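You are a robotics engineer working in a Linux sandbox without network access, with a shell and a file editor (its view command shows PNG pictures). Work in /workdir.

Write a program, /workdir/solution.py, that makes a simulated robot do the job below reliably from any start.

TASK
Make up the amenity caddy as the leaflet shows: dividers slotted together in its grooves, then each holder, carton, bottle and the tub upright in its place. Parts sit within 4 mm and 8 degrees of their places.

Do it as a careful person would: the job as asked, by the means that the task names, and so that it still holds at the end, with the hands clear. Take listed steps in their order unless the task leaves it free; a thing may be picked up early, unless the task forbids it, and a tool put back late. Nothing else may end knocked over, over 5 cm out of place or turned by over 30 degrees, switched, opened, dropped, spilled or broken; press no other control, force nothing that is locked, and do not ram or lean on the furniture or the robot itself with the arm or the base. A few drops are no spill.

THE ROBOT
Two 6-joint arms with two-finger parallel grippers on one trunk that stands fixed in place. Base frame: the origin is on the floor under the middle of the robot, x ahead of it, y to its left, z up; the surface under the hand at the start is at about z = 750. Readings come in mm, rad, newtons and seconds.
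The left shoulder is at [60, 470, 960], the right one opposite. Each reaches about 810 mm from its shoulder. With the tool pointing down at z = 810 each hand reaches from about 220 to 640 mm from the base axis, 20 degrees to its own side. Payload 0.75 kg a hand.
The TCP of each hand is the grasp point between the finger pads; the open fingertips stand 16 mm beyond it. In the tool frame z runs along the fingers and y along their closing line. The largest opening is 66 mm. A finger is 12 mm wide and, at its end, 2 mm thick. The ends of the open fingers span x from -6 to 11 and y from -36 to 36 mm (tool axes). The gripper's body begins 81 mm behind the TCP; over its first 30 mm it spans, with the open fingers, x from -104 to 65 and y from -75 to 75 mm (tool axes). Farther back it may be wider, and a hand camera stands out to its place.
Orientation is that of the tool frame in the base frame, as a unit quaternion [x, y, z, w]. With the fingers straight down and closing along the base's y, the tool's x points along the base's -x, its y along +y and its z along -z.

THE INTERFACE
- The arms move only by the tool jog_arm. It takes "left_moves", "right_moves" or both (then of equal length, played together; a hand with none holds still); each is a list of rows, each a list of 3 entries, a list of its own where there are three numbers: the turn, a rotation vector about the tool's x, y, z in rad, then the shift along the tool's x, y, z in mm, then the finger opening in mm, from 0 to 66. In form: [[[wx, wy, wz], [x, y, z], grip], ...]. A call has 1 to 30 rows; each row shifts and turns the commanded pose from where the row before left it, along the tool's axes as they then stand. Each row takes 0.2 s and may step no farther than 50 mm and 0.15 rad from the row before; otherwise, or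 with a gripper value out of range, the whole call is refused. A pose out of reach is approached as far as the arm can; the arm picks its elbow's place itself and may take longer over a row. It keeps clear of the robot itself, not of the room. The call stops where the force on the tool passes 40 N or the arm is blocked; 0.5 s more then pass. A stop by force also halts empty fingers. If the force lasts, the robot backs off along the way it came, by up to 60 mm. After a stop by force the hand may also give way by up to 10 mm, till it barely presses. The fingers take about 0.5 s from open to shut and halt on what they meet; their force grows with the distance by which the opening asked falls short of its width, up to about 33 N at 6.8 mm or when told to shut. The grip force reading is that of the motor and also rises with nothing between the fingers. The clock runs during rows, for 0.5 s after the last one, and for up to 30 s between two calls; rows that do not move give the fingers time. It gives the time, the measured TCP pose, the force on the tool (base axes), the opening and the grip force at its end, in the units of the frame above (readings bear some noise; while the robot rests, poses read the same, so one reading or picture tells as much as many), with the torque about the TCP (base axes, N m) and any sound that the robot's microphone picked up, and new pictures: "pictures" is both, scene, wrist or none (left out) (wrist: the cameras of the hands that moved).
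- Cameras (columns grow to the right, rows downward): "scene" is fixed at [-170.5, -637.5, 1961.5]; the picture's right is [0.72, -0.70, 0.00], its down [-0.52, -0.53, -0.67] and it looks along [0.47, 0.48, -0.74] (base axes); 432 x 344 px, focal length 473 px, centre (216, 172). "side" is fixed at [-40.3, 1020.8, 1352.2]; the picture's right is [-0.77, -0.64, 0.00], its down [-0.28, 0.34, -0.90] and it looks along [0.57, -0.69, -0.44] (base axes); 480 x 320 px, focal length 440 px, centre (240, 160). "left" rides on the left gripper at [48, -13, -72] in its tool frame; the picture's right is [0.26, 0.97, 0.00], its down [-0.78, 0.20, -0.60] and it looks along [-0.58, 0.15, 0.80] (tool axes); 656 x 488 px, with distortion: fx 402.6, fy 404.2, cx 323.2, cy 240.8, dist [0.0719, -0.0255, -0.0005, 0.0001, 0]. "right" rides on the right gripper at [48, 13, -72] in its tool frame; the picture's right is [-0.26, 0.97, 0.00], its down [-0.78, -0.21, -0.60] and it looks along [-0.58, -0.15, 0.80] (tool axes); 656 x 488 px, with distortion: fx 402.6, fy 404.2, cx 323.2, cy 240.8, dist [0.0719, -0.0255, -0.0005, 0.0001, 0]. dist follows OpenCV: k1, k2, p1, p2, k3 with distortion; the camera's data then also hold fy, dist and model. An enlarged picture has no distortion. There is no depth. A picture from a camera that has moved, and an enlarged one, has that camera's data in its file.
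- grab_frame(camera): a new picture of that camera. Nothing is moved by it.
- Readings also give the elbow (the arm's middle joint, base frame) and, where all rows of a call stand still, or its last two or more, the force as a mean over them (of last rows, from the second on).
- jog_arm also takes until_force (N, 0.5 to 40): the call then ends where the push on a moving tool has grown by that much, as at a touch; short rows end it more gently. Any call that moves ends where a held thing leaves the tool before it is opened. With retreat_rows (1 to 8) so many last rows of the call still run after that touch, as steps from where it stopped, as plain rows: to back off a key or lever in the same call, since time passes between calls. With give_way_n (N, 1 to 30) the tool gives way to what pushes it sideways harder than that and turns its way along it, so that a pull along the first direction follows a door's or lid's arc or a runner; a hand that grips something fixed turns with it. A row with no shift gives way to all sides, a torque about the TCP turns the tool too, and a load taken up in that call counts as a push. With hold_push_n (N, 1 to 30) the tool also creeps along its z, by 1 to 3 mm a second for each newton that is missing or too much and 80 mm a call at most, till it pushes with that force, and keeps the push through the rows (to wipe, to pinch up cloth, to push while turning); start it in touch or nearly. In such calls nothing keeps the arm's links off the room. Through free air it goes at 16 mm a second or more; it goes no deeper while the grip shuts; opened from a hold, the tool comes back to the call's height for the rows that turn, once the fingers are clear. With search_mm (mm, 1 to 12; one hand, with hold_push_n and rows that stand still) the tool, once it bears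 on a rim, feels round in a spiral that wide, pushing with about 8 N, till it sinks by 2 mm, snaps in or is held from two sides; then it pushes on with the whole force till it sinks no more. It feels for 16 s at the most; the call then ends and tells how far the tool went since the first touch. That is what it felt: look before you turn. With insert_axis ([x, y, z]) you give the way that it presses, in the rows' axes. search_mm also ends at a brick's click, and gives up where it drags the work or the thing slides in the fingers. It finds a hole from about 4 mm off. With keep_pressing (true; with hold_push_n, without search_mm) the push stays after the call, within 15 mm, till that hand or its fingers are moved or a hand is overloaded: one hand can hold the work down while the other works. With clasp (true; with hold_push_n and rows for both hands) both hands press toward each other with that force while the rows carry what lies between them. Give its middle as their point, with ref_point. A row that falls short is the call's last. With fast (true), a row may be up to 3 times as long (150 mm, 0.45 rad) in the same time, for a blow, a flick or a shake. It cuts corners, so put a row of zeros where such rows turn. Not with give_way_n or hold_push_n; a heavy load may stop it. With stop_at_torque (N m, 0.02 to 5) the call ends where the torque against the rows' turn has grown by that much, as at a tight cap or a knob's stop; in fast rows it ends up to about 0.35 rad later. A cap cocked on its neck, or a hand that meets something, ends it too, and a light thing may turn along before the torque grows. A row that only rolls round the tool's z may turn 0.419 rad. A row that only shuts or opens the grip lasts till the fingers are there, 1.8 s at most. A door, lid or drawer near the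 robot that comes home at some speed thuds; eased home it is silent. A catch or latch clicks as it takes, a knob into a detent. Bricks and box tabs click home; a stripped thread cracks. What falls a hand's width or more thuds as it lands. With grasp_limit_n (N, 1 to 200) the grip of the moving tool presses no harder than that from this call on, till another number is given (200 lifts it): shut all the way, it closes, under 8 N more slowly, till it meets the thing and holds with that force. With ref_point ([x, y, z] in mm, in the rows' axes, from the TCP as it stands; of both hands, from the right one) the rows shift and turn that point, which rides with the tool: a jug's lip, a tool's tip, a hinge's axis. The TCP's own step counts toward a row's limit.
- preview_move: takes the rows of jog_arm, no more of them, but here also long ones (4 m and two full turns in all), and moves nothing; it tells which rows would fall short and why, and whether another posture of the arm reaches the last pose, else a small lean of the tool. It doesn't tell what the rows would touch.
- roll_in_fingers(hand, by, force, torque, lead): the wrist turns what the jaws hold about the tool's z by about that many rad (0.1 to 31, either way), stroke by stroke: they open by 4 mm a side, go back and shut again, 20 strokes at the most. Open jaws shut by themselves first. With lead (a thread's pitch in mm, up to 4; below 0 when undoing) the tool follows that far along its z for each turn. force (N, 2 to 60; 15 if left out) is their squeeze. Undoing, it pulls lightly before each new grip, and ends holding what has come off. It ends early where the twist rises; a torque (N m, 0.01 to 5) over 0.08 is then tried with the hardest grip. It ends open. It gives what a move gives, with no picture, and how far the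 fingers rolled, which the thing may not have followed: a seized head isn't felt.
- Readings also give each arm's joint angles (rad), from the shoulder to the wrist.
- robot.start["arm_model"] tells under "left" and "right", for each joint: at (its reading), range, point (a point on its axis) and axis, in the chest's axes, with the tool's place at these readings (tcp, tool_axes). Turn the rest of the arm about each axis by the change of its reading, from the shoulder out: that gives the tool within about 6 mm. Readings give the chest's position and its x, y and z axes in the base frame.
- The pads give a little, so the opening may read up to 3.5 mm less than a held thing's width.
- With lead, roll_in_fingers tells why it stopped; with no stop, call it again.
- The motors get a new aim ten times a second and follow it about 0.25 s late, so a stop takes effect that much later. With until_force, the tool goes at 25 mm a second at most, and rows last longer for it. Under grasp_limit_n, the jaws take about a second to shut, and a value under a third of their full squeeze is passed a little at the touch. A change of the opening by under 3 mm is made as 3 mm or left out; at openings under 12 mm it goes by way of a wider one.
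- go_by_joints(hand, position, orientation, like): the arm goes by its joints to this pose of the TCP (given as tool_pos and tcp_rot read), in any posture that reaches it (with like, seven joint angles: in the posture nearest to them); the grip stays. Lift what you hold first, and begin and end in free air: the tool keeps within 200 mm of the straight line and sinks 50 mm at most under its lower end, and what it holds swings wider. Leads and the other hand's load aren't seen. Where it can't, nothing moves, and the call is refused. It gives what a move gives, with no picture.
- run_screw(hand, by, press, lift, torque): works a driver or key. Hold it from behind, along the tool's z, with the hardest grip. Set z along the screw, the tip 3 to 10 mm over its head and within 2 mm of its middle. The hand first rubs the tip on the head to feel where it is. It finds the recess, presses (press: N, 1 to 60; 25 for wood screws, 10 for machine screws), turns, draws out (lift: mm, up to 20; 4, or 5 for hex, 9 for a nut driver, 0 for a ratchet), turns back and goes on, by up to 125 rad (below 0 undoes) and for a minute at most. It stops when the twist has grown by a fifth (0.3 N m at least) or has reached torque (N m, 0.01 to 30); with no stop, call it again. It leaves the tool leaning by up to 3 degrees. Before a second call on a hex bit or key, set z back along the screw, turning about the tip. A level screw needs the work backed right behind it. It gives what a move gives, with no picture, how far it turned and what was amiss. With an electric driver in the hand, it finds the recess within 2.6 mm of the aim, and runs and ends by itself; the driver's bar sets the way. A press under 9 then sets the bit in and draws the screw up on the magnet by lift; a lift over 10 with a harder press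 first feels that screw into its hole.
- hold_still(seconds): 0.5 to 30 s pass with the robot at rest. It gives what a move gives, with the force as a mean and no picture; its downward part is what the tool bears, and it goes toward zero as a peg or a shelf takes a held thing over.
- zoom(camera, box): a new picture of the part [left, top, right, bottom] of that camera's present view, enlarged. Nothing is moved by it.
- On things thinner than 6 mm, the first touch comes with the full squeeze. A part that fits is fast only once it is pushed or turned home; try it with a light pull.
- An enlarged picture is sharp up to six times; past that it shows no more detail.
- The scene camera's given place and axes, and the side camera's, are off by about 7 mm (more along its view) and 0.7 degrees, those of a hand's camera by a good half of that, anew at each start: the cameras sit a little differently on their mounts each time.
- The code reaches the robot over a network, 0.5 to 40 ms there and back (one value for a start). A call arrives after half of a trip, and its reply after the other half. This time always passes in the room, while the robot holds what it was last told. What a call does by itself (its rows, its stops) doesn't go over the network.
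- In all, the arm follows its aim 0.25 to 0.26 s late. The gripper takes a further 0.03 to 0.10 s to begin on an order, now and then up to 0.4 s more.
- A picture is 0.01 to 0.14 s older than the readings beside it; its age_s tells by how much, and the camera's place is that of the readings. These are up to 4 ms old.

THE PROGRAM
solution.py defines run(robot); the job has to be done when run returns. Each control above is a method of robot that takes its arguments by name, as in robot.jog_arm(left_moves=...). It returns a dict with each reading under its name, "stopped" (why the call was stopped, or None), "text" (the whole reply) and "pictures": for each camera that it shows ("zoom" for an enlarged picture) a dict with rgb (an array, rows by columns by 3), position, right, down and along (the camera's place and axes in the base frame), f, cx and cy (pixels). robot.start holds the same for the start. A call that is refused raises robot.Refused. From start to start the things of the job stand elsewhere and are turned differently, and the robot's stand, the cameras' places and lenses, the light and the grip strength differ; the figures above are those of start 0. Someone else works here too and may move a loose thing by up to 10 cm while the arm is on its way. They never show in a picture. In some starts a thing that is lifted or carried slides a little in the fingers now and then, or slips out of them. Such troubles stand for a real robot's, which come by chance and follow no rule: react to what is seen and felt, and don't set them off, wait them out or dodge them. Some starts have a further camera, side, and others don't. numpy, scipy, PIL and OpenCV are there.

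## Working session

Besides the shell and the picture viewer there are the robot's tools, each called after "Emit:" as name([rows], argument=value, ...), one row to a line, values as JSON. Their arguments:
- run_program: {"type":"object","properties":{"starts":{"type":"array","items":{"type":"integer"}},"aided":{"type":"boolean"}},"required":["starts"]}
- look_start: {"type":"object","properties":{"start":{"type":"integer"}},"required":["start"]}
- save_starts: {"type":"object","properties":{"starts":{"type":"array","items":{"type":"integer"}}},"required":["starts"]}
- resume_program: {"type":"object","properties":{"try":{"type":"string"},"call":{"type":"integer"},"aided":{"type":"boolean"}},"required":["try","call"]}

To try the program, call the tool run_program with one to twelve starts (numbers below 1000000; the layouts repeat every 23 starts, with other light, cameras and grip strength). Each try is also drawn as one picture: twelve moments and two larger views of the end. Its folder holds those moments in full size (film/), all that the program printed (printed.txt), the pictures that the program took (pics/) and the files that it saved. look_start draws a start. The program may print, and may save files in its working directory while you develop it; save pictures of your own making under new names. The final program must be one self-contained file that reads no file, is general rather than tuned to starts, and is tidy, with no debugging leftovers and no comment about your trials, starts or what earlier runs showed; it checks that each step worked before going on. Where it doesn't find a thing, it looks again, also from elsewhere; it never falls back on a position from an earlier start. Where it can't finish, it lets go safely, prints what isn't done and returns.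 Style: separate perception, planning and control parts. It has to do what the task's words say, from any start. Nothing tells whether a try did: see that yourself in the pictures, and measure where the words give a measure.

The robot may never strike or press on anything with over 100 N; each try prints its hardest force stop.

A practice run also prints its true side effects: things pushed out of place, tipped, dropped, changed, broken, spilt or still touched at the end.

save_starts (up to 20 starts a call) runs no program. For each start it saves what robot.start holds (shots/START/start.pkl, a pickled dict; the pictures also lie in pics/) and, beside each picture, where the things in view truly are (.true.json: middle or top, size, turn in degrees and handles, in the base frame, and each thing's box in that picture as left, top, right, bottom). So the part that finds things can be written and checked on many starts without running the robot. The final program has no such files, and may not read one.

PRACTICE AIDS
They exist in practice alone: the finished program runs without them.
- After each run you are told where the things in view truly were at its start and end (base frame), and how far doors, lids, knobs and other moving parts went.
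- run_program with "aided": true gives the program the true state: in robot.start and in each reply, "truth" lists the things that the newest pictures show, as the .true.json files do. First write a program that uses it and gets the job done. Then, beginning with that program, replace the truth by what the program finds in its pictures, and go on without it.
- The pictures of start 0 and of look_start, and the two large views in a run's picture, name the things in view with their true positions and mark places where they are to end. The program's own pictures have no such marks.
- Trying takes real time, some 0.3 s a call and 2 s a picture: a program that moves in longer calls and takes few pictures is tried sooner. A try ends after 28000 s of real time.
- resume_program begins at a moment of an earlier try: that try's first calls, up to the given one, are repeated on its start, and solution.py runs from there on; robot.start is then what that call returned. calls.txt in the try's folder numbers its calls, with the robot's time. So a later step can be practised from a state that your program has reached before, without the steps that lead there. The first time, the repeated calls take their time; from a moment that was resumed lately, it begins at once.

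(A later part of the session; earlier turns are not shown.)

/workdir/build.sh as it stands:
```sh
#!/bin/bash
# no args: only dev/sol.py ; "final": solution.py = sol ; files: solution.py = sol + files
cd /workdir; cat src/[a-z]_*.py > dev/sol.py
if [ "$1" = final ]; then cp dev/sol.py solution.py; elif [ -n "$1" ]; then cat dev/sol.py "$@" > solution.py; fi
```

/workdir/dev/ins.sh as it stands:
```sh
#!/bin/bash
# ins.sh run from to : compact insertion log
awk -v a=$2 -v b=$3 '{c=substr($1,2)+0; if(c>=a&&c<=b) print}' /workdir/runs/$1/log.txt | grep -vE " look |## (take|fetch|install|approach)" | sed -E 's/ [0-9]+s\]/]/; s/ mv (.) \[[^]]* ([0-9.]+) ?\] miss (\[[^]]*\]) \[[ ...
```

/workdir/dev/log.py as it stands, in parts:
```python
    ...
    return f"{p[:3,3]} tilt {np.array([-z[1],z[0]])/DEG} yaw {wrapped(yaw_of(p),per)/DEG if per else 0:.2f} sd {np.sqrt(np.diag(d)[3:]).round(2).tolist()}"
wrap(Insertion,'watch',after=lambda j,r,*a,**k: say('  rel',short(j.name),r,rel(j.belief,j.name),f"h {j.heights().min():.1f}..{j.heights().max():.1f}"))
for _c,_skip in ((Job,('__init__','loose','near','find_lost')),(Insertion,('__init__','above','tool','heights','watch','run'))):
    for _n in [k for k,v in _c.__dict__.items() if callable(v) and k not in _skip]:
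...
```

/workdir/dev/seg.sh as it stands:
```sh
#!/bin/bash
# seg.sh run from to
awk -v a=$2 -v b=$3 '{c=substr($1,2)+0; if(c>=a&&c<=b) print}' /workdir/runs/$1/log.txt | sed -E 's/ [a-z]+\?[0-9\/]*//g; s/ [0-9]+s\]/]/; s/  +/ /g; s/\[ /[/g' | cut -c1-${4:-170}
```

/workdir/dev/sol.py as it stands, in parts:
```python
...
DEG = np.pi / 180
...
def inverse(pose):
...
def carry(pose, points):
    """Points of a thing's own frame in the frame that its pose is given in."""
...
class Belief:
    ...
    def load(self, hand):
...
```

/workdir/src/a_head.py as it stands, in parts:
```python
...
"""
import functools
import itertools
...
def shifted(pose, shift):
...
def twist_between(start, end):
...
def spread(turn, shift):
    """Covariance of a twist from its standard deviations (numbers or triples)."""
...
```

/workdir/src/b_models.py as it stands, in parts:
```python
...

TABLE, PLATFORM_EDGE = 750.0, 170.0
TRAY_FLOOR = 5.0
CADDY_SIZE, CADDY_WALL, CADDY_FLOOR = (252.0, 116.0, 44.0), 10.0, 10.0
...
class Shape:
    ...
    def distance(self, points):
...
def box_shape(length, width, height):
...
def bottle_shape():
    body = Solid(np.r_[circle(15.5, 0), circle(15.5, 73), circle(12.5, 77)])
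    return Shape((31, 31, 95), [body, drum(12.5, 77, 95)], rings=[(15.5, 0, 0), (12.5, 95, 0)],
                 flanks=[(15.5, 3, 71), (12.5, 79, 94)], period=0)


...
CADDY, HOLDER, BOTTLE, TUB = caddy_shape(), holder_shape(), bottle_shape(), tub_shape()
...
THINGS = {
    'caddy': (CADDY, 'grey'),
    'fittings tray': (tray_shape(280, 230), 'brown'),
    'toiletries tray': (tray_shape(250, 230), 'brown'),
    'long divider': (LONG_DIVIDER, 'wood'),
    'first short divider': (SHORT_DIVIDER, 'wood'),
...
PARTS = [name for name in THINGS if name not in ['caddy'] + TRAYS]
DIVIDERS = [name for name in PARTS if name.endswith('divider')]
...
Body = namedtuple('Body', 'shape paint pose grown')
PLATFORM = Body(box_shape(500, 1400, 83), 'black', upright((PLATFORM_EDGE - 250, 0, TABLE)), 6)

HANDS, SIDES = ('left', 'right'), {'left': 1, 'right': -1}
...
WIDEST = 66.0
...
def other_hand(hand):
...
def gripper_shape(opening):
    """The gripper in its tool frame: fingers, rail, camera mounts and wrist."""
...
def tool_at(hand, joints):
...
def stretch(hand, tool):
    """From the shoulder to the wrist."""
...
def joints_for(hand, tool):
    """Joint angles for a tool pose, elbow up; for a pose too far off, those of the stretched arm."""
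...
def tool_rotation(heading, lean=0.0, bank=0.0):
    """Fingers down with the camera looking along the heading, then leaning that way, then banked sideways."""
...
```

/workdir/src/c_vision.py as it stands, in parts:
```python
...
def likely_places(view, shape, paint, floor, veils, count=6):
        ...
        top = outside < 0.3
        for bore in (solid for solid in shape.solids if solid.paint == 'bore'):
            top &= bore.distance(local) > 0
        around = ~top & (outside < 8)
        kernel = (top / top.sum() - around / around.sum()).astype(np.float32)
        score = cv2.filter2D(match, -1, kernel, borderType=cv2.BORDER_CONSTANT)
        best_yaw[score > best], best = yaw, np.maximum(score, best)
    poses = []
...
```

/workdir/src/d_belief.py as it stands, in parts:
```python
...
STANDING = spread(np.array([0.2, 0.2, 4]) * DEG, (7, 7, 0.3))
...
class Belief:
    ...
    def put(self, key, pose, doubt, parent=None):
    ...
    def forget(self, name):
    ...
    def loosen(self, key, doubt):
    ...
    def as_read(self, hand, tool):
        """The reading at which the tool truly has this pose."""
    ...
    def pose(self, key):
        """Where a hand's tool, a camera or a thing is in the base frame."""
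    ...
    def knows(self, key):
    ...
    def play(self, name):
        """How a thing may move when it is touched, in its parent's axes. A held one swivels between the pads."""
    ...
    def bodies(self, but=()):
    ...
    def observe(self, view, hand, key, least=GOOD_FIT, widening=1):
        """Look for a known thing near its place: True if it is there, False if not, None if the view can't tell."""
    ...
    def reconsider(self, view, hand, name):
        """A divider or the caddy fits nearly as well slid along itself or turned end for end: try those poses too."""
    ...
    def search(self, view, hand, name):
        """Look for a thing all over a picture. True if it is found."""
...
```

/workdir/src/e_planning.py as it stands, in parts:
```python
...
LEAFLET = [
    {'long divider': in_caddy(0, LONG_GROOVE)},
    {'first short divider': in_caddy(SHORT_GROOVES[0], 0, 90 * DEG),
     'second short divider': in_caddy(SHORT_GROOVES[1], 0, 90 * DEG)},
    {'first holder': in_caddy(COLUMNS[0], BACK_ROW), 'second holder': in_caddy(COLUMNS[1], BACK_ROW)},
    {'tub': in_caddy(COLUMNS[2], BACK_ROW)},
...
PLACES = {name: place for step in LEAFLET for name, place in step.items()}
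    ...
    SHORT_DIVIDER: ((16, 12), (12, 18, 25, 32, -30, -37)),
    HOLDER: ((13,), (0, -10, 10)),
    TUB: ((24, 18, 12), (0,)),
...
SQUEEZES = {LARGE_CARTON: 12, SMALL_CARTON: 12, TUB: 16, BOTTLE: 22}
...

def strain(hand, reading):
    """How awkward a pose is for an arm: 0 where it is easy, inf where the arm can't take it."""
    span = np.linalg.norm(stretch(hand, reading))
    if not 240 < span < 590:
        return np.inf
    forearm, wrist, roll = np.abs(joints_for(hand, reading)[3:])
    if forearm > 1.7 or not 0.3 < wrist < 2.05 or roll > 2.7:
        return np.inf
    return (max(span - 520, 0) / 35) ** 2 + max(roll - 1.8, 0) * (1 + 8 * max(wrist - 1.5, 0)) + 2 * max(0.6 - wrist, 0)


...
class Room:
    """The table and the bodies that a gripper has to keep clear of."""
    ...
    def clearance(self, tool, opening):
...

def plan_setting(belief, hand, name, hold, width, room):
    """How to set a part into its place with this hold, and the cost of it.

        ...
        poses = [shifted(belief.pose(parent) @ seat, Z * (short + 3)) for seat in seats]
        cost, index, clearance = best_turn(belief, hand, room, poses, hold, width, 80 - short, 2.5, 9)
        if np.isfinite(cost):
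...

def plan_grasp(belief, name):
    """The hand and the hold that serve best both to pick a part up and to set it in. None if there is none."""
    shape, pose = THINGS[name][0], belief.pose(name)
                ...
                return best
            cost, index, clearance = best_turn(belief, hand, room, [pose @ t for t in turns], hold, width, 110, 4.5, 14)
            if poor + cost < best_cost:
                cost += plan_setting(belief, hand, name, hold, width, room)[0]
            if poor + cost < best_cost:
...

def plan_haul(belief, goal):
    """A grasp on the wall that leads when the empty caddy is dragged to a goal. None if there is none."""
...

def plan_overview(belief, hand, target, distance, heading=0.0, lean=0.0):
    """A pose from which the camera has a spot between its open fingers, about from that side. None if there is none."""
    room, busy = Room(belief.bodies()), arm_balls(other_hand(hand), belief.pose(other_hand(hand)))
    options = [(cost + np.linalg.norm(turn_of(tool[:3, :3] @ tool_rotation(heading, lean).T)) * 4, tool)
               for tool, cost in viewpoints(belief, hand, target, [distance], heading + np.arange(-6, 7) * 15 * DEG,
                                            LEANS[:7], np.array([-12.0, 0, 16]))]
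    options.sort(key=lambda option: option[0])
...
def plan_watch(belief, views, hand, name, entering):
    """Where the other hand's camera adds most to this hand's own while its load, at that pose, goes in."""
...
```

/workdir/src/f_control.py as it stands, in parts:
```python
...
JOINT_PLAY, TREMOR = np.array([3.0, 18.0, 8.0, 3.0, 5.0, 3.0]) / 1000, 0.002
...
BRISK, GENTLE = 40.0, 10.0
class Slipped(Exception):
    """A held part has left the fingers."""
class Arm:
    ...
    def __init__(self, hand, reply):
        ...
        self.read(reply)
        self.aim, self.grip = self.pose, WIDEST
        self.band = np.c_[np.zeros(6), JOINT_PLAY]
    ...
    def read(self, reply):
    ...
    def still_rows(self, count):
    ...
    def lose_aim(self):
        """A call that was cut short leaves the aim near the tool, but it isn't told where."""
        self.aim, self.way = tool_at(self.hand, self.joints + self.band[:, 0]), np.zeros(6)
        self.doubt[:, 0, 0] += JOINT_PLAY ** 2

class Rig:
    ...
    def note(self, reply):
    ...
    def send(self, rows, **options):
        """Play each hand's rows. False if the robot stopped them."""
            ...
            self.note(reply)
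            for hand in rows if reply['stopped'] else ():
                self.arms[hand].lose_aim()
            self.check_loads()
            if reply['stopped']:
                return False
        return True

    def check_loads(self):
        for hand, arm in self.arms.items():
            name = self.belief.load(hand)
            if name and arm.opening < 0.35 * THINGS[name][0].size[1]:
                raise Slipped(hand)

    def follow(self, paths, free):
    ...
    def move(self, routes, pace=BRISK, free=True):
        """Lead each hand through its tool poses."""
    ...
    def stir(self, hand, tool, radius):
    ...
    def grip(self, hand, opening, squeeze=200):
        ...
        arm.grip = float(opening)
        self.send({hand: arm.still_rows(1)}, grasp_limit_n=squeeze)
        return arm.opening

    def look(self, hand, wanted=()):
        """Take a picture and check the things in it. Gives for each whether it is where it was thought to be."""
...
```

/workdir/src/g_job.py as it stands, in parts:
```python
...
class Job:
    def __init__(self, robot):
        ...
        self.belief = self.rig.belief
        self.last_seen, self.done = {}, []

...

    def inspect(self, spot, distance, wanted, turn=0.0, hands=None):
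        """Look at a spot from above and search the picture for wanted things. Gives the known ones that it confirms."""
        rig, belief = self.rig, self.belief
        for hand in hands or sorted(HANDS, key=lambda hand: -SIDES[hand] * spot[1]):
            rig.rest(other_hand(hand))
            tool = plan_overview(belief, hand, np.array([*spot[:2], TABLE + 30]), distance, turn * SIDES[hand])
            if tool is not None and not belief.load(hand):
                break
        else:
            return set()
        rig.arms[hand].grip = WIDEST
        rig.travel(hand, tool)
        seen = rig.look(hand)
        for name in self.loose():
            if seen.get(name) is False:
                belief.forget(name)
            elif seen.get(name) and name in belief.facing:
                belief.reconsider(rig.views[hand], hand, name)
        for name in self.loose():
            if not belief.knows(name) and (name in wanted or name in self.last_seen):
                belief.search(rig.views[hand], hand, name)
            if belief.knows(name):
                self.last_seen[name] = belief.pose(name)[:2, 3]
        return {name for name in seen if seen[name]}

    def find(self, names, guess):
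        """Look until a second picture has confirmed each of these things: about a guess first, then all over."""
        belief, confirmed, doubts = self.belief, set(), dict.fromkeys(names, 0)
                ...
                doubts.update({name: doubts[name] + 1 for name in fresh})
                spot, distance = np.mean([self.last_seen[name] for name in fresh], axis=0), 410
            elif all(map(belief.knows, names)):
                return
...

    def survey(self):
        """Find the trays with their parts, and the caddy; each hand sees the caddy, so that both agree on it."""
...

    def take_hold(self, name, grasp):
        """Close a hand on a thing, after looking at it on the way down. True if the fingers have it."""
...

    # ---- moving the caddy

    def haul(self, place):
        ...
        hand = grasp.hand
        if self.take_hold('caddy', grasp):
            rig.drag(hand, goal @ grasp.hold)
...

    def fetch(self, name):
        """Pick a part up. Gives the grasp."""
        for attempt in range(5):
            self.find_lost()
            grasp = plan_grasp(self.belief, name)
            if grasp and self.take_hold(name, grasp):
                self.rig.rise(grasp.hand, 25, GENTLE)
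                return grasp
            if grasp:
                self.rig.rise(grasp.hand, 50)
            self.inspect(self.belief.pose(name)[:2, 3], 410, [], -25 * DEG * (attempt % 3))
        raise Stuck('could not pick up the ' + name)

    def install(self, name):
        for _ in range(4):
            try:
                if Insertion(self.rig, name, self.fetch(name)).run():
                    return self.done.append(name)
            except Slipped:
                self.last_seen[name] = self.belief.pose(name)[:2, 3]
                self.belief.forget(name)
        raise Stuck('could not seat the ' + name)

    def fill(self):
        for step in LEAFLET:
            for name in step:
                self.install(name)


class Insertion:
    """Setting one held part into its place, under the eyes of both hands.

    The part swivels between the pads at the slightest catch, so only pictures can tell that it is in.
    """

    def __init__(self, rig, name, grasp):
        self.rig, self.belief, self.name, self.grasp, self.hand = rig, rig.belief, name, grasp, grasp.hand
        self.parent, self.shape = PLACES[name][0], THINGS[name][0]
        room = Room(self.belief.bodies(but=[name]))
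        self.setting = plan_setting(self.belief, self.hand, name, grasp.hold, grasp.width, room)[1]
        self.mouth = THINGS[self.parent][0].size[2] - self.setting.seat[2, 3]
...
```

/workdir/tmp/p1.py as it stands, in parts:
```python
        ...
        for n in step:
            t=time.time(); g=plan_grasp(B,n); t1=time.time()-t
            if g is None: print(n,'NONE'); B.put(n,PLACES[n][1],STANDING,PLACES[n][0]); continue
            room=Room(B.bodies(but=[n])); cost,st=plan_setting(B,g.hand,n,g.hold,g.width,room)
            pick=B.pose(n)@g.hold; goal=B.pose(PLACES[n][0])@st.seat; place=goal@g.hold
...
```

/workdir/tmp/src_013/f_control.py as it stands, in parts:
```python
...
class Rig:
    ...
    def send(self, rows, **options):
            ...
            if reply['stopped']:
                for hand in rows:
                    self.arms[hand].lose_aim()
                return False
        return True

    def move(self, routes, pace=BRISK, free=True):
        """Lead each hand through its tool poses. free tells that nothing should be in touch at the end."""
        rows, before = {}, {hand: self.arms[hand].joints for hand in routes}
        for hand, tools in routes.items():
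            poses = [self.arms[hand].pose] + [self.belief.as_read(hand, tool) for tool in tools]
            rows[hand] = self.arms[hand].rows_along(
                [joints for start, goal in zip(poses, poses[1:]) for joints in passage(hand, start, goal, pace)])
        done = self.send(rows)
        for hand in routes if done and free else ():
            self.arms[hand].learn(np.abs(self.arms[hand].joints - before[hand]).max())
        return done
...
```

```bash
cd /workdir; python3 - <<'E'
import pickle
s=pickle.load(open('shots/0/start.pkl','rb'))
print(s['arm_model']['left']['range'])
E
grep -h "joint . at its end" runs/014_*/log.txt | head -2 | cut -c1-250; dev/seg.sh 014_start4 18 40 150 | grep -E "look|##|grip|FAIL" | head -24; dev/seg.sh 014_start8 232 262 200 | grep -E "look|##|grip|FAIL" | head -20
```

```text
[[-3.05433, 3.05433], [-1.81514, 1.22173], [0.0, 0.0], [0.03491, 3.10669], [-3.05433, 3.05433], [-1.8326, 2.19911], [-3.05433, 3.05433]]
[161 256s] TEXT left hand out of reach, approached as far as the arm can: row 10 (row 10: joint 2 at its end (1 is at the shoulder); short by 4.0 mm and 0.0 rad)
[231 470s] TEXT left hand out of reach, approached as far as the arm can: row 3 (row 3: joint 2 at its end (1 is at the shoulder); short by 7.0 mm and 0.017 rad) | stops so far: 1, the hardest at 45 N | stopped in row 3 (left hand): the force on the 
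[18] look r right+89/54 caddy+90/416~4 fitr+99/21 fiho+93/16 soap+98/61~2 condi+90/30
[18] ## draw_caddy_near
[18] ## haul
[18] ## take_hold caddy
[20] look l caddy+92/345~17 totr+97/62 shca+93/64 soap+98/66 condi+97/34
[22] look l caddy+72/314~2
[27] grip l 0 -> 9.9 33.6
[31] grip l 34.0 -> 33.8 0.1
[32] ## inspect [298.8 156. ] 330 ['caddy'] ['left']
[35] look l caddy+88/441~13 totr+95/213~8 tub+87/49 deki+86/80 shca+99/95 soap+100/84 shamp+70/23 condi+92/40 lotio+95/16
[35] ## haul
[35] ## take_hold caddy
[37] look r caddy+80/134~8 totr+92/147~2 shca+97/37~3 soap+97/54 condi+84/42 lotio+95/33
[39] look r caddy+81/128 totr+93/90 soap+100/23 condi+82/23~3
[232] look l caddy+91/214 seho+99/133 totr+87/124 deki+65/57 shca+97/31
[232] ## install tub
[232] ## fetch tub
[232] ## take_hold tub
[235] look r tub+88/91~10 totr!1/45 shamp+88/64~11 shge+93/61~13
[235] #FAILED take_hold
[236] ## inspect [485.9 -234.9] 410 []
[238] look r totr+79/161~16 tub!5/60 deki!38/71 soap!32/43 shamp!2/42 condi!7/47 shge!2/47 lotio!1/50
[238] ## take_hold tub
[240] look r tub+90/89~10 soap+85/36 shamp+91/65 condi!35/31 shge+97/29 lotio+92/65
[240] #FAILED take_hold
[241] ## inspect [484.9 -216. ] 410 []
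[243] look r totr+76/162~5 seho+98/28~8 tub+97/60~11 deki+100/66~9 shca+96/38~8 soap+97/39~8 shamp+92/39~6 condi+69/56~3 shge+96/48~3 lotio+98/48~2
[243] ## take_hold tub
[245] look r tub+95/66~7 soap+87/41~2 shamp+95/66 condi!26/22 shge+94/32 lotio+91/64
[245] #FAILED take_hold
[246] ## inspect [484.7 -218.3] 410 []
[248] look r totr+70/171~3 tub+89/58~8 deki+97/69 shca+94/42 soap+92/54 shamp+94/42 condi+75/57 shge+94/48 lotio+88/49
[248] ## take_hold tub
[250] look r tub+93/76~6 soap+87/32 shamp+93/66 condi!26/20 shge+94/33 lotio+91/63
```

```bash
cd /workdir; cp -r src tmp/src_014b; python3 - <<'E'
import re
def sub(f,a,b):
    s=open(f).read(); assert s.count(a)==1,(f,a,s.count(a)); open(f,'w').write(s.replace(a,b))
m,v,d,p,c,j=['src/'+x for x in('b_models.py','c_vision.py','d_belief.py','e_planning.py','f_control.py','g_job.py')]
sub(m,"rings=[(15.5, 0, 0), (12.5, 95, 0)],","rings=[(15.5, 0, 0), (15.5, 73, 0), (12.5, 95, 0)],")
sub(m,"TABLE, PLATFORM_EDGE = 750.0, 170.0","TABLE, PLATFORM_EDGE, PLATFORM_TOP = 750.0, 170.0, 833.0")
sub(m,"box_shape(500, 1400, 83)","box_shape(500, 1400, PLATFORM_TOP - TABLE)")
sub(p,'''def strain(hand, reading):
    """How awkward a pose is for an arm: 0 where it is easy, inf where the arm can't take it."""
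    span = np.linalg.norm(stretch(hand, reading))
    if not 240 < span < 590:
        return np.inf
    forearm, wrist, roll = np.abs(joints_for(hand, reading)[3:])
    if forearm > 1.7 or not 0.3 < wrist < 2.05 or roll > 2.7:
        return np.inf
    return (max(span - 520, 0) / 35) ** 2 + max(roll - 1.8, 0) * (1 + 8 * max(wrist - 1.5, 0)) + 2 * max(0.6 - wrist, 0)
''','''def platform_gap(tool):
    """How far a gripper is from the robot's own platform."""
    gripper = gripper_shape(round(WIDEST))
    edge = np.array([PLATFORM_EDGE, tool[1, 3], PLATFORM_TOP]) + np.outer(np.linspace(-150, 150, 31), Y)
    return min(PLATFORM.shape.distance(carry(inverse(PLATFORM.pose) @ tool, gripper.corners)).min(),
               gripper.distance(carry(inverse(tool), edge)).min())


def strain(hand, reading):
    """How awkward a pose is for an arm: 0 where it is easy, inf where the arm can't take it."""
    span, joints = np.linalg.norm(stretch(hand, reading)), joints_for(hand, reading)
    forearm, wrist, roll = np.abs(joints[3:])
    if not 240 < span < 590 or joints[1] > 1.14 or forearm > 1.7 or not 0.3 < wrist < 2.05 or roll > 2.7:
        return np.inf
    gap = platform_gap(reading) if reading[0, 3] < 400 else np.inf
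    if gap < 10:
        return np.inf
    return ((max(span - 520, 0) / 35) ** 2 + (max(32 - gap, 0) / 7) ** 2 + 2 * max(0.6 - wrist, 0)
            + max(roll - 1.8, 0) * (1 + 8 * max(wrist - 1.5, 0)))
''')
sub(p,'''def plan_overview(belief, hand, target, distance, heading=0.0, lean=0.0):
    """A pose from which the camera has a spot between its open fingers, about from that side. None if there is none."""''',
'''def plan_overview(belief, hand, target, distance, heading):
    """A pose from which the camera has a spot just beyond its fingertips, about from that side. None if there is none."""''')
sub(p,"tool_rotation(heading, lean).T)) * 4, tool)","tool_rotation(heading, 10 * DEG).T)) * 4, tool)")
sub(p,"np.array([-12.0, 0, 16]))]","np.array([8.0, 0, 16]))]")
sub(c,'''        """A call that was cut short leaves the aim near the tool, but it isn't told where."""
        self.aim, self.way = tool_at(self.hand, self.joints + self.band[:, 0]), np.zeros(6)
        self.doubt[:, 0, 0] += JOINT_PLAY ** 2''','''        """A call that was cut short leaves the aim about where the tool is."""
        self.aim, self.way = self.pose, np.zeros(6)
        self.doubt[:, 0, 0] += JOINT_PLAY ** 2''')
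E
grep -h "commanded pose" runs/014_*/log.txt | head -2 | cut -c1-420; python3 - <<'E'
import pickle,glob
# what does 'out of reach' do to the commanded pose?  print the reply text is not stored; show calls
import re
for f in glob.glob('/workdir/runs/014_start19/calls.txt'):
    L=open(f).read().split('\n'); print(len(L)); print([l[:200] for l in L if 'reach' in l][:2])
E
```

```text
[231 470s] STOPPED stopped in row 3 (left hand): the force on the tool passed its limit at 45 N (the readings are from after the stop); the commanded pose is now the measured one
[180 351s] STOPPED stopped in row 7 (left hand): the force on the tool passed its limit at 40 N (the readings are from after the stop); the commanded pose is now the measured one
416
[]
```

```bash
cd /workdir; grep -h " grip . 0 " runs/014_start4/log.txt runs/014_start2/log.txt | cut -d' ' -f4- | tr '\n' ';'; echo; sed -n 1,40p runs/014_start4/printed.txt | cut -c1-200; ls runs/014_start4 runs/014_start4/film | head -30; dev/ins.sh 014_start4 180 221 | head -50
```

```text
grip l 0 -> 9.9 33.6;grip r 0 -> 9.9 32.8;grip l 0 -> 2.7 33.0;grip l 0 -> 2.7 32.9;grip l 0 -> 2.7 33.0;grip l 0 -> 52.5 33.1;grip l 0 -> 52.7 33.3;grip r 0 -> 50.6 13.6;grip l 0 -> 51.7 9.8;grip r 0 -> 30.9 9.9;grip r 0 -> 31.1 9.2;grip r 0 -> 29.8 20.3;grip r 0 -> 29.4 19.0;grip r 0 -> 29.4 19.5;grip r 0 -> 29.4 19.9;grip l 0 -> 9.9 33.0;grip l 0 -> 2.7 32.9;grip l 0 -> 2.7 33.1;grip l 0 -> 2.7 33.1;grip l 0 -> 52.5 32.9;grip l 0 -> 52.5 33.3;grip r 0 -> 50.7 14.1;grip r 0 -> 51.7 9.9;grip r 0 -> 30.9 9.5;grip r 0 -> 30.9 9.6;
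calls 591 pics 196 sim 864s real 1486s cpu 78s
runs/014_start4:
calls.txt
film
film.png
log.pkl
log.txt
pics
printed.txt
solution.py

runs/014_start4/film:
00_0s.png
01_32s.png
02_75s.png
03_104s.png
04_153s.png
05_196s.png
06_290s.png
07_363s.png
08_504s.png
09_622s.png
10_810s.png
11_864s.png
[180] l z825. [-2.2 -0.3 -2.6] F [-7.6 1.2 1.1] 
[181] l z825. [-0.4 -0.8 -2.1] F [-8.7 2.7 1.4] 
[182] l z806. [-0.7 -0.8 -2.7] F [2.2 -0.5 3.7] C
[183] l z806. [3.2 0.1 7. ] F [0.5 -0.5 -4.1] 
[184] l z806. [-0.2 -1.3 -3.8] F [1.9 0.1 3.4] 
[185] grip l 0 -> 52.5 33.1
[186] l z826.5 [0.5 -3.3 2.3] F [0. -0.9 -5.9] 
[187] r z905.6 [-0.9 -0.9 -0.5] F [0.5 2.7 -0.2] 
[189] l z867.4 [2.8 0.3 -0.9] F [-4.9 8.8 -0.5] 
[191] rel fiho True [-8.6 3.2 61.2] tilt [-0.1 3.4] yaw -0.82 h 58.7..63.6
[192] l z846. [-0.5 1.6 -0. ] F [1. -0.7 2. ] 
[194] rel fiho True [-1.3 0.2 39.6] tilt [0.5 0.5] yaw 0.23 h 39.0..40.2
[194] ## enter
[195] l z843.9 [0.3 0.1 0.6] F [-0.9 1. 2.3] 
[196] stir l 1.2 miss [0.7 -0. 1.8] F [5.6 -9. -3.8]
[198] rel fiho True [0.4 0.1 30.5] tilt [0.7 0.2] yaw -0.10 h 30.1..31.0
[198] ## lower
[199] l z830. [-0.3 -0.4 -0.1] F [0.4 -2.1 2.6] C
[200] l z821.9 [-0.2 -0.2 -0.9] F [-0.1 -1.1 2.1] C
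[201] l z813. [-0.1 0.3 -1. ] F [-0.9 1.2 2.8] C
[202] l z804.5 [0.8 0.2 5.2] F [0.2 0.2 15.4] C
[203] stir l 2.0 miss [0.2 -0.8 4.8] F [4. -6.4 -1.8]
[204] l z804.5 [0.8 -0.8 5.1] F [-7.6 14.4 11.4] C
[205] stir l 2.0 miss [0.8 -0.9 4.8] F [4.8 -7.6 -1. ]
[206] l z804.5 [1. -0.7 5.4] F [-5.7 10.2 7.3] C
[207] stir l 2.0 miss [1.6 -0.7 4.4] F [5.7 -8.4 -1.8]
[208] l z804.5 [1.6 -0.8 5.4] F [-1.2 3.9 14.3] C
[209] stir l 2.0 miss [1.3 -0.6 4.4] F [5.4 -10.1 -1.6]
[210] l z804.5 [0.9 -0.7 5.5] F [-3.3 10.2 8.1] C
[211] stir l 2.0 miss [0.4 -0.7 3.7] F [5.1 -9.5 -3. ]
[212] l z804.5 [0.3 -0.5 4.9] F [-4.9 8.4 6. ] C
[213] stir l 2.0 miss [0.4 -0.3 4.3] F [5. -9.3 -3.1]
[214] l z804.5 [0.4 -0.3 4.9] F [-7. 9.5 7.1] C
[215] stir l 2.0 miss [0.4 -0.8 4.2] F [5. -8.2 -0.9]
[218] rel fiho True [2.2 1. 1.6] tilt [1.6 -0.4] yaw -0.00 h 0.6..2.6
[218] ## release
[219] grip l 59.0 -> 58.6 0.0
[220] l z853.9 [-0.1 -0.5 2. ] F [0.3 1. -4.5] 
```

```bash
cd /workdir; python3 - <<'E'
def sub(f,a,b):
    s=open(f).read(); assert s.count(a)==1,(f,a,s.count(a)); open(f,'w').write(s.replace(a,b))
def between(f,a,b,new):
    s=open(f).read(); i=s.index(a); k=s.index(b,i) if b else len(s); open(f,'w').write(s[:i]+new+s[k:])
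m,v,d,p,c,j=['src/'+x for x in('b_models.py','c_vision.py','d_belief.py','e_planning.py','f_control.py','g_job.py')]

# ---- vision: the caddy is told by its rim, whatever is in it
sub(v,'''        for bore in (solid for solid in shape.solids if solid.paint == 'bore'):
            top &= bore.distance(local) > 0
        around = ~top & (outside < 8)
''','''        for bore in (solid for solid in shape.solids if solid.paint == 'bore'):
            top &= bore.distance(local) > 0
        around = ~top & (outside < 8)
        if shape is CADDY:
            top &= outside > -CADDY_WALL
''') if False else None

# ---- planning
sub(p,'''def plan_grasp(belief, name):
    """The hand and the hold that serve best both to pick a part up and to set it in. None if there is none."""''',
'''def plan_grasp(belief, name, needed):
    """The hand and the hold that serve best both to pick a part up, with the clearance needed, and to set it in."""''')
sub(p,"hold, width, 110, 4.5, 14)","hold, width, 110, needed, 14)")
sub(p,'''def plan_haul(belief, goal):''','''def fits_in(belief, hand, tool, opening, name, needed):
    """Whether an arm can take a pose at a thing, with the clearance needed from all the others."""
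    return (np.isfinite(strain(hand, belief.as_read(hand, tool)))
            and Room(belief.bodies(but=[name])).clearance(tool, opening) >= needed)


def plan_haul(belief, goal):''')

# ---- control
sub(c,'''            for hand in rows if reply['stopped'] else ():
                self.arms[hand].lose_aim()
            self.check_loads()
            if reply['stopped']:
                return False
        return True

    def check_loads(self):
        for hand, arm in self.arms.items():
            name = self.belief.load(hand)
            if name and arm.opening < 0.35 * THINGS[name][0].size[1]:
                raise Slipped(hand)
''','''            for hand in rows:
                if reply['stopped'] or hand + ' hand out of reach' in reply['text']:
                    self.arms[hand].lose_aim()
            if reply['stopped']:
                self.note(self.robot.hold_still(seconds=1))
            self.check_loads()
            if reply['stopped']:
                return False
        return True

    def check_loads(self):
        for hand, arm in self.arms.items():
            if self.belief.load(hand) and arm.opening < 0.5 * arm.holding:
                raise Slipped(hand)
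''')
sub(c,"self.aim, self.grip = self.pose, WIDEST","self.aim, self.grip, self.holding = self.pose, WIDEST, 0.0")
sub(c,'''        self.send({hand: arm.still_rows(1)}, grasp_limit_n=squeeze)
        return arm.opening
''','''        self.send({hand: arm.still_rows(1)}, grasp_limit_n=squeeze)
        arm.holding = arm.opening
        return arm.opening
''')

# ---- job
between(j,"    def inspect(self","    def find(self",'''    def inspect(self, spot, distance, wanted, turn=0.0, hands=None):
        """Look at a spot from above and search the picture for wanted things. Gives the known ones that it confirms."""
        rig, belief = self.rig, self.belief
        for hand in hands or sorted(HANDS, key=lambda hand: -SIDES[hand] * spot[1]):
            if not belief.load(hand):
                rig.rest(other_hand(hand))
                tool = plan_overview(belief, hand, np.array([*spot[:2], TABLE + 30]), distance, turn * SIDES[hand])
                if tool is not None:
                    break
        else:
            return set()
        rig.arms[hand].grip = WIDEST
        rig.travel(hand, tool)
        seen = rig.look(hand)
        for name in self.loose():
            if seen.get(name) is False:
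                belief.forget(name)
            elif seen.get(name) and name in belief.facing:
                belief.reconsider(rig.views[hand], hand, name)
        for name in self.loose():
            if not belief.knows(name) and (name in wanted or name in self.last_seen):
                belief.search(rig.views[hand], hand, name)
            if belief.knows(name):
                self.last_seen[name] = belief.pose(name)[:2, 3]
        return {name for name in seen if seen[name]}

''')
sub(j,"axis=0), 410\n","axis=0), 450\n")
between(j,"    def take_hold(self","    # ---- moving the caddy",'''    def take_hold(self, name, grasp, wary):
        """Close a hand on a thing, after looking at it on the way down. True if the fingers have it.

        A wary hand also stays away if a thing nearby isn't where it was.
        """
        rig, belief, hand = self.rig, self.belief, grasp.hand

        def over(height):
            return shifted(belief.pose(name) @ grasp.hold, Z * height)

        def in_order(seen):
            strays = [other for other in self.loose() if seen.get(other) is False and self.near(other, name)]
            return name not in strays and not (wary and strays) and fits_in(belief, hand, over(0), grasp.width, name, 1.5)

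        back = -over(0)[:3, 2] if over(0)[2, 0] < 0 else Z
        rig.arms[hand].grip = WIDEST
        rig.travel(hand, shifted(over(grasp.depth + 10), 40 * back))
        first = rig.look(hand, [name])
        if first[name] is False or not in_order(first):
            return False
        rig.arms[hand].grip = grasp.opening
        rig.move({hand: [over(grasp.depth + 8)]}, 2 * GENTLE)
        second = rig.look(hand, [name])[name]
        if second is False or not (first[name] or second) or not in_order({}):
            return False
        rig.settle(hand, over(grasp.depth + 6), 1.5)
        rig.move({hand: [over(0)]}, GENTLE, free=False)
        if np.linalg.norm(rig.miss(hand, over(0))) > 7:
            return False
        rig.settle(hand, over(0), 1.5, 2)
        held = inverse(belief.pose(hand)) @ belief.pose(name)
        if not max(grasp.width - 6, 1.4) < rig.grip(hand, 0, SQUEEZES.get(THINGS[name][0], 200)) < grasp.width + 2:
            rig.grip(hand, grasp.opening)
            return False
        if name in PARTS:
            held = shifted(inverse(grasp.hold), (held - inverse(grasp.hold))[:3, 3] * (1, 0, 1))
            belief.put(name, held, spread(1.5 * DEG, 1.5), hand)
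        return True

    def near(self, name, other):
        return self.belief.knows(name) and np.linalg.norm((self.belief.pose(name) - self.belief.pose(other))[:3, 3]) < 150

    def put_down(self, hand):
        """Stand a held part back where it was picked up."""
        rig, belief, name = self.rig, self.belief, self.belief.load(hand)
        place, grasp = self.picked[name]
        rig.rest(other_hand(hand))

        def tool():
            upright_part = place @ inverse(belief.poses[name])
            return upright_part if fits_in(belief, hand, upright_part, grasp.width, name, 1) else place @ grasp.hold

        rig.travel(hand, shifted(tool(), 15 * Z))
        rig.look(hand, [name])
        rig.move({hand: [shifted(tool(), -2 * Z)]}, GENTLE / 2, free=False)
        rig.relax(hand)
        belief.put(name, place, STANDING)
        rig.grip(hand, grasp.opening)
        rig.rise(hand, grasp.depth + 40)

''')
sub(j,"self.last_seen, self.done = {}, []","self.last_seen, self.picked, self.done = {}, {}, []")
sub(j,"if self.take_hold('caddy', grasp):","if self.take_hold('caddy', grasp, wary=False):")
between(j,"    def fetch(self",None,'''    def fetch(self, name):
        """Pick a part up. Gives the grasp."""
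        belief = self.belief
        for attempt in range(6):
            self.find_lost()
            grasp, place = plan_grasp(belief, name, 4.5 if attempt < 2 else 2.5), belief.pose(name)
            if not belief.parents[name]:
                self.picked[name] = place, grasp
            if grasp and self.take_hold(name, grasp, wary=attempt == 0):
                self.rig.rise(grasp.hand, 25, GENTLE)
                return grasp
            if grasp:
                self.rig.rise(grasp.hand, 50)
            self.inspect(place[:2, 3], 410, [], -25 * DEG * (attempt % 3))
        raise Stuck('could not pick up the ' + name)

    def install(self, name):
        """Bring a part to its place, starting over where it slips away or doesn't go in."""
        for _ in range(5):
            try:
                grasp = self.fetch(name)
                if Insertion(self, name, grasp).run():
                    return self.done.append(name)
                if self.belief.load(grasp.hand):
                    self.put_down(grasp.hand)
            except Slipped:
                self.last_seen[name] = self.belief.pose(name)[:2, 3]
                self.belief.forget(name)
        raise Stuck('could not seat the ' + name)

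    def fill(self):
        for step in LEAFLET:
            for name in step:
                self.install(name)

    def let_go(self):
        for hand in HANDS:
            with contextlib.suppress(Slipped):
                if self.belief.load(hand):
                    self.put_down(hand)


class Insertion:
    """Setting one held part into its place, under the eyes of both hands.

    The part swivels between the pads at the slightest catch, so only pictures can tell that it is in.
    """

    def __init__(self, job, name, grasp):
        self.job, self.rig, self.belief = job, job.rig, job.belief
        self.name, self.grasp, self.hand = name, grasp, grasp.hand
        self.parent, self.shape = PLACES[name][0], THINGS[name][0]
        self.mouth = THINGS[self.parent][0].size[2] - PLACES[name][1][2, 3]
        self.setting = None

    def plan(self):
        """Choose how to set the part in as it is now held. False if there is no way."""
        belief = self.belief
        cost, self.setting = plan_setting(belief, self.hand, self.name, inverse(belief.poses[self.name]),
                                          self.grasp.width, Room(belief.bodies(but=[self.name])), 1.0)
        return np.isfinite(cost)

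    def above(self, height):
        """The part's pose at a height above its seat."""
        return shifted(self.belief.pose(self.parent) @ self.setting.seat, Z * height)

    def tool(self, height):
        return self.above(height) @ inverse(self.belief.poses[self.name])

    def heights(self):
        """How high the points of the part's foot are above its seat."""
        return carry(inverse(self.above(0)) @ self.belief.pose(self.name), self.shape.foot)[:, 2]

    def watch(self, touched=False):
        """Look with both cameras. Gives those of the part, its parent and the caddy that either of them confirms."""
        wanted = list(dict.fromkeys(['caddy', self.parent, self.name]))
        for name in wanted if touched else ():
            self.belief.loosen(name, self.belief.play(name) / (1 if name == self.name else 30))
        looks = [self.rig.look(hand, wanted) for hand in (other_hand(self.hand), self.hand)]
        return {name for name in wanted if any(seen[name] for seen in looks)}

    def approach(self):
        """Bring the part over its place. True once the cameras have seen both as expected."""
        rig, belief, hand, watcher = self.rig, self.belief, self.hand, other_hand(self.hand)
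        for _ in range(4):
            if not self.plan():
                return False
            viewpoint = plan_watch(belief, rig.views, hand, self.name, self.above(self.mouth + 4))
            if viewpoint is not None:
                rig.travel(watcher, viewpoint)
            planned = self.tool(self.mouth)
            rig.travel(hand, planned, steps=2)
            seen = self.watch()
            if 'caddy' not in seen:
                self.job.recheck('caddy')
                continue
            if self.name in DIVIDERS:
                belief.reconsider(rig.views[watcher], watcher, self.name)
            if self.name not in seen:
                belief.observe(rig.views[watcher], watcher, self.name, 0.7, 8)
            elif np.linalg.norm(twist_between(planned, self.tool(self.mouth)) * (100, 100, 100, 1, 1, 1)) < 35:
                rig.move({hand: [self.tool(self.heights().mean()), self.tool(self.mouth + 5)]}, 1.5 * GENTLE)
                self.watch()
                return True
        return False

    def workable(self):
        """Whether the arm can still put the part in as it has swivelled."""
        return fits_in(self.belief, self.hand, self.tool(self.setting.short + 3), self.grasp.width, self.name, -1)

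    def enter(self):
        """Get the whole foot past the rim."""
        rig, hand, mouth = self.rig, self.hand, self.mouth
        for attempt in range(8):
            if not self.workable():
                break
            rig.settle(hand, self.tool(mouth + 2.5), 1.0, 2)
            rig.stir(hand, self.tool(mouth - 5), 1.2 + 0.3 * min(attempt, 4))
            if self.name in self.watch(touched=True) and self.heights().max() < mouth - 1.5:
                return True
            rig.rise(hand, mouth + 3 - self.heights().min(), GENTLE)
        return False

    def lower(self):
        """Go down in short steps, stirring where the part hangs. True if it gets as deep as planned."""
        rig, hand, floor = self.rig, self.hand, self.setting.short
        for attempt in range(6):
            before = np.inf
            while floor + 1.2 < self.heights().mean() < before - 3:
                before = self.heights().mean()
                rig.move({hand: [self.tool(max(before - 8, floor - 3))]}, GENTLE / 2, free=False)
            rig.relax(hand)
            if self.name in self.watch(touched=True) and self.heights().max() < floor + 3:
                return True
            if not self.workable():
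                break
            rig.stir(hand, self.tool(self.heights().mean() - 4), 1.6 + 0.3 * attempt)
        return False

    def release(self):
        """Let go and look. True if the part sits in its place."""
        rig, belief, name = self.rig, self.belief, self.name
        left_at = inverse(belief.pose(self.parent)) @ shifted(belief.pose(name), -Z * self.heights().min())
        belief.put(name, left_at, spread(2 * DEG, (1, 1, 1 + self.heights().min() / 2)), self.parent)
        rig.grip(self.hand, max(self.setting.opening, 14))
        rig.rise(self.hand, self.grasp.depth + 30)
        seen = name in self.watch() or name in self.job.inspect(belief.pose(name)[:2, 3], 300, [])
        if not seen or self.heights().max() > 3.5:
            return False
        belief.put(name, PLACES[name][1], spread(0.5 * DEG, (0.8, 0.8, 0.3)), self.parent)
        return True

    def run(self):
        """True if the part sits in its place; otherwise it may still be in the hand."""
        for _ in range(2):
            if not self.approach():
                break
            if self.enter() and self.lower():
                return self.release()
            self.rig.rise(self.hand, self.mouth + 10 - self.heights().min(), GENTLE)
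        return False


def run(robot):
    job = Job(robot)
    try:
        job.survey()
        home = job.last_seen['caddy']
        job.draw_caddy_near()
        job.fill()
        job.return_caddy(home)
    except (Stuck, robot.Refused) as trouble:
        job.let_go()
        missing = [name for name in PLACES if name not in job.done]
        print(f'Not done ({trouble}):', ', '.join(missing) or 'sliding the caddy back')
    job.rig.rest(*HANDS)
''')
sub(j,'''    def survey(self):''','''    def recheck(self, name):
        """Look at a thing from afar, and search for it if it is gone."""
        if name not in self.inspect(self.belief.pose(name)[:2, 3], 410, [name], -25 * DEG):
            self.find([name], self.last_seen[name])

    def survey(self):''')
sub(p,'''def plan_setting(belief, hand, name, hold, width, room):''','''def plan_setting(belief, hand, name, hold, width, room, needed):''')
sub(p,"80 - short, 2.5, 9)","80 - short, needed, 9)")
sub(p,"plan_setting(belief, hand, name, hold, width, room)[0]","plan_setting(belief, hand, name, hold, width, room, 2.5)[0]")
sub('src/a_head.py',"import functools","import contextlib\nimport functools")
E
sed -i 's/g=plan_grasp(B,n)/g=plan_grasp(B,n,4.5)/; s/g.width,room)/g.width,room,1)/' tmp/p1.py
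sed -i "s/(Insertion,('__init__','above','tool','heights','watch','run'))/(Insertion,('__init__','above','tool','heights','watch','run','workable'))/; s/say('  rel',short(j.name),r,/say('  rel',short(j.name),'+'.join(map(short,sorted(r))),/" dev/log.py
./build.sh dev/log.py; export OMP_NUM_THREADS=1; (python3 tmp/p1.py 0 1 2 3 4 5 6 7 8 9 10 11 > tmp/o1.txt 2>&1 &  python3 tmp/p1.py 12 13 14 15 16 17 18 19 20 21 22 > tmp/o2.txt 2>&1; wait); cat tmp/o1.txt tmp/o2.txt | grep -E "NONE|Error|False|sh(8|16)|k([4-9]|[1-9][0-9]) " | head -40; grep -A14 "== 19" tmp/o2.txt
```

```text
first holder l w53 d13 o66 pick h-98 l20 s485 c30 | set h-90 l20 s534 c-1 sh0 k4 | watch h160 l30 s530 d261 0.1s 0.4s
soap         r w52 d11 o62 pick h132 l30 s511 c7 | set h-0 l30 s571 c5 sh0 k4 | watch h-120 l30 s427 d261 0.5s 0.2s
soap         r w32 d11 o45 pick h41 l20 s513 c13 | set h87 l20 s368 c0 sh8 k8 | watch h-60 l30 s389 d262 0.2s 0.2s
soap         r w32 d11 o43 pick h-6 l0 s467 c11 | set h91 l0 s443 c3 sh16 k10 | watch h-60 l30 s365 d322 1.1s 0.1s
first holder l w53 d13 o66 pick h91 l-30 s550 c14 | set h85 l-30 s424 c-1 sh0 k5 | watch h40 l30 s444 d211 0.1s 0.6s
second holde l w53 d13 o66 pick h4 l10 s510 c30 | set h-95 l10 s539 c0 sh0 k4 | watch h80 l30 s302 d321 0.1s 0.3s
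soap         r w32 d11 o42 pick h50 l20 s550 c7 | set h83 l20 s378 c0 sh8 k8 | watch h-60 l30 s390 d262 0.1s 0.2s
== 19
long divider l w4 d16 o21 pick h-90 l10 s453 c17 | set h-97 l10 s505 c17 sh0 k0 | watch h60 l30 s297 d321 0.0s 0.2s
first short  l w4 d16 o22 pick h-90 l0 s409 c18 | set h-7 l0 s524 c10 sh0 k0 | watch h40 l30 s391 d261 0.0s 0.2s
second short l w4 d16 o20 pick h-90 l20 s403 c16 | set h-7 l20 s559 c6 sh0 k2 | watch h120 l30 s421 d261 0.3s 0.2s
first holder l w53 d13 o66 pick h87 l0 s519 c30 | set h-97 l0 s498 c1 sh0 k2 | watch h40 l30 s434 d261 0.1s 0.1s
second holde l w53 d13 o66 pick h-48 l10 s500 c30 | set h-97 l10 s536 c0 sh0 k3 | watch h20 l30 s414 d261 0.1s 0.2s
tub          r w52 d24 o63 pick h30 l10 s511 c11 | set h53 l10 s436 c14 sh0 k0 | watch h-120 l30 s512 d322 0.1s 0.1s
soap         r w32 d11 o42 pick h50 l20 s550 c7 | set h83 l20 s378 c0 sh8 k8 | watch h-60 l30 s390 d262 0.1s 0.2s
shower cap   r w32 d11 o55 pick h90 l20 s510 c23 | set h83 l20 s451 c7 sh0 k0 | watch h-40 l30 s368 d262 0.1s 0.2s
dental kit   r w32 d11 o56 pick h90 l20 s452 c30 | set h83 l20 s533 c7 sh0 k1 | watch h-40 l30 s289 d262 0.1s 0.2s
shampoo      r w31 d32 o42 pick h-15 l30 s547 c11 | set h68 l30 s530 c9 sh0 k1 | watch h-140 l30 s522 d267 0.2s 0.1s
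conditioner  r w31 d32 o43 pick h15 l40 s556 c12 | set h98 l40 s494 c14 sh0 k0 | watch h-80 l30 s348 d217 0.1s 0.2s
shower gel   r w31 d32 o55 pick h30 l20 s523 c30 | set h53 l20 s485 c10 sh0 k0 | watch h-80 l30 s352 d267 0.1s 0.1s
lotion       r w31 d32 o55 pick h38 l20 s516 c30 | set h53 l20 s449 c9 sh0 k0 | watch h-80 l30 s376 d267 0.1s 0.1s
== 20
```

```bash
cd /workdir; sed -i 's/HOLDER: ((13,), /HOLDER: ((11.5,), /' src/e_planning.py; ./build.sh dev/log.py; python3 -c "import ast;ast.parse(open('solution.py').read())"
```

```text
(no output)
```

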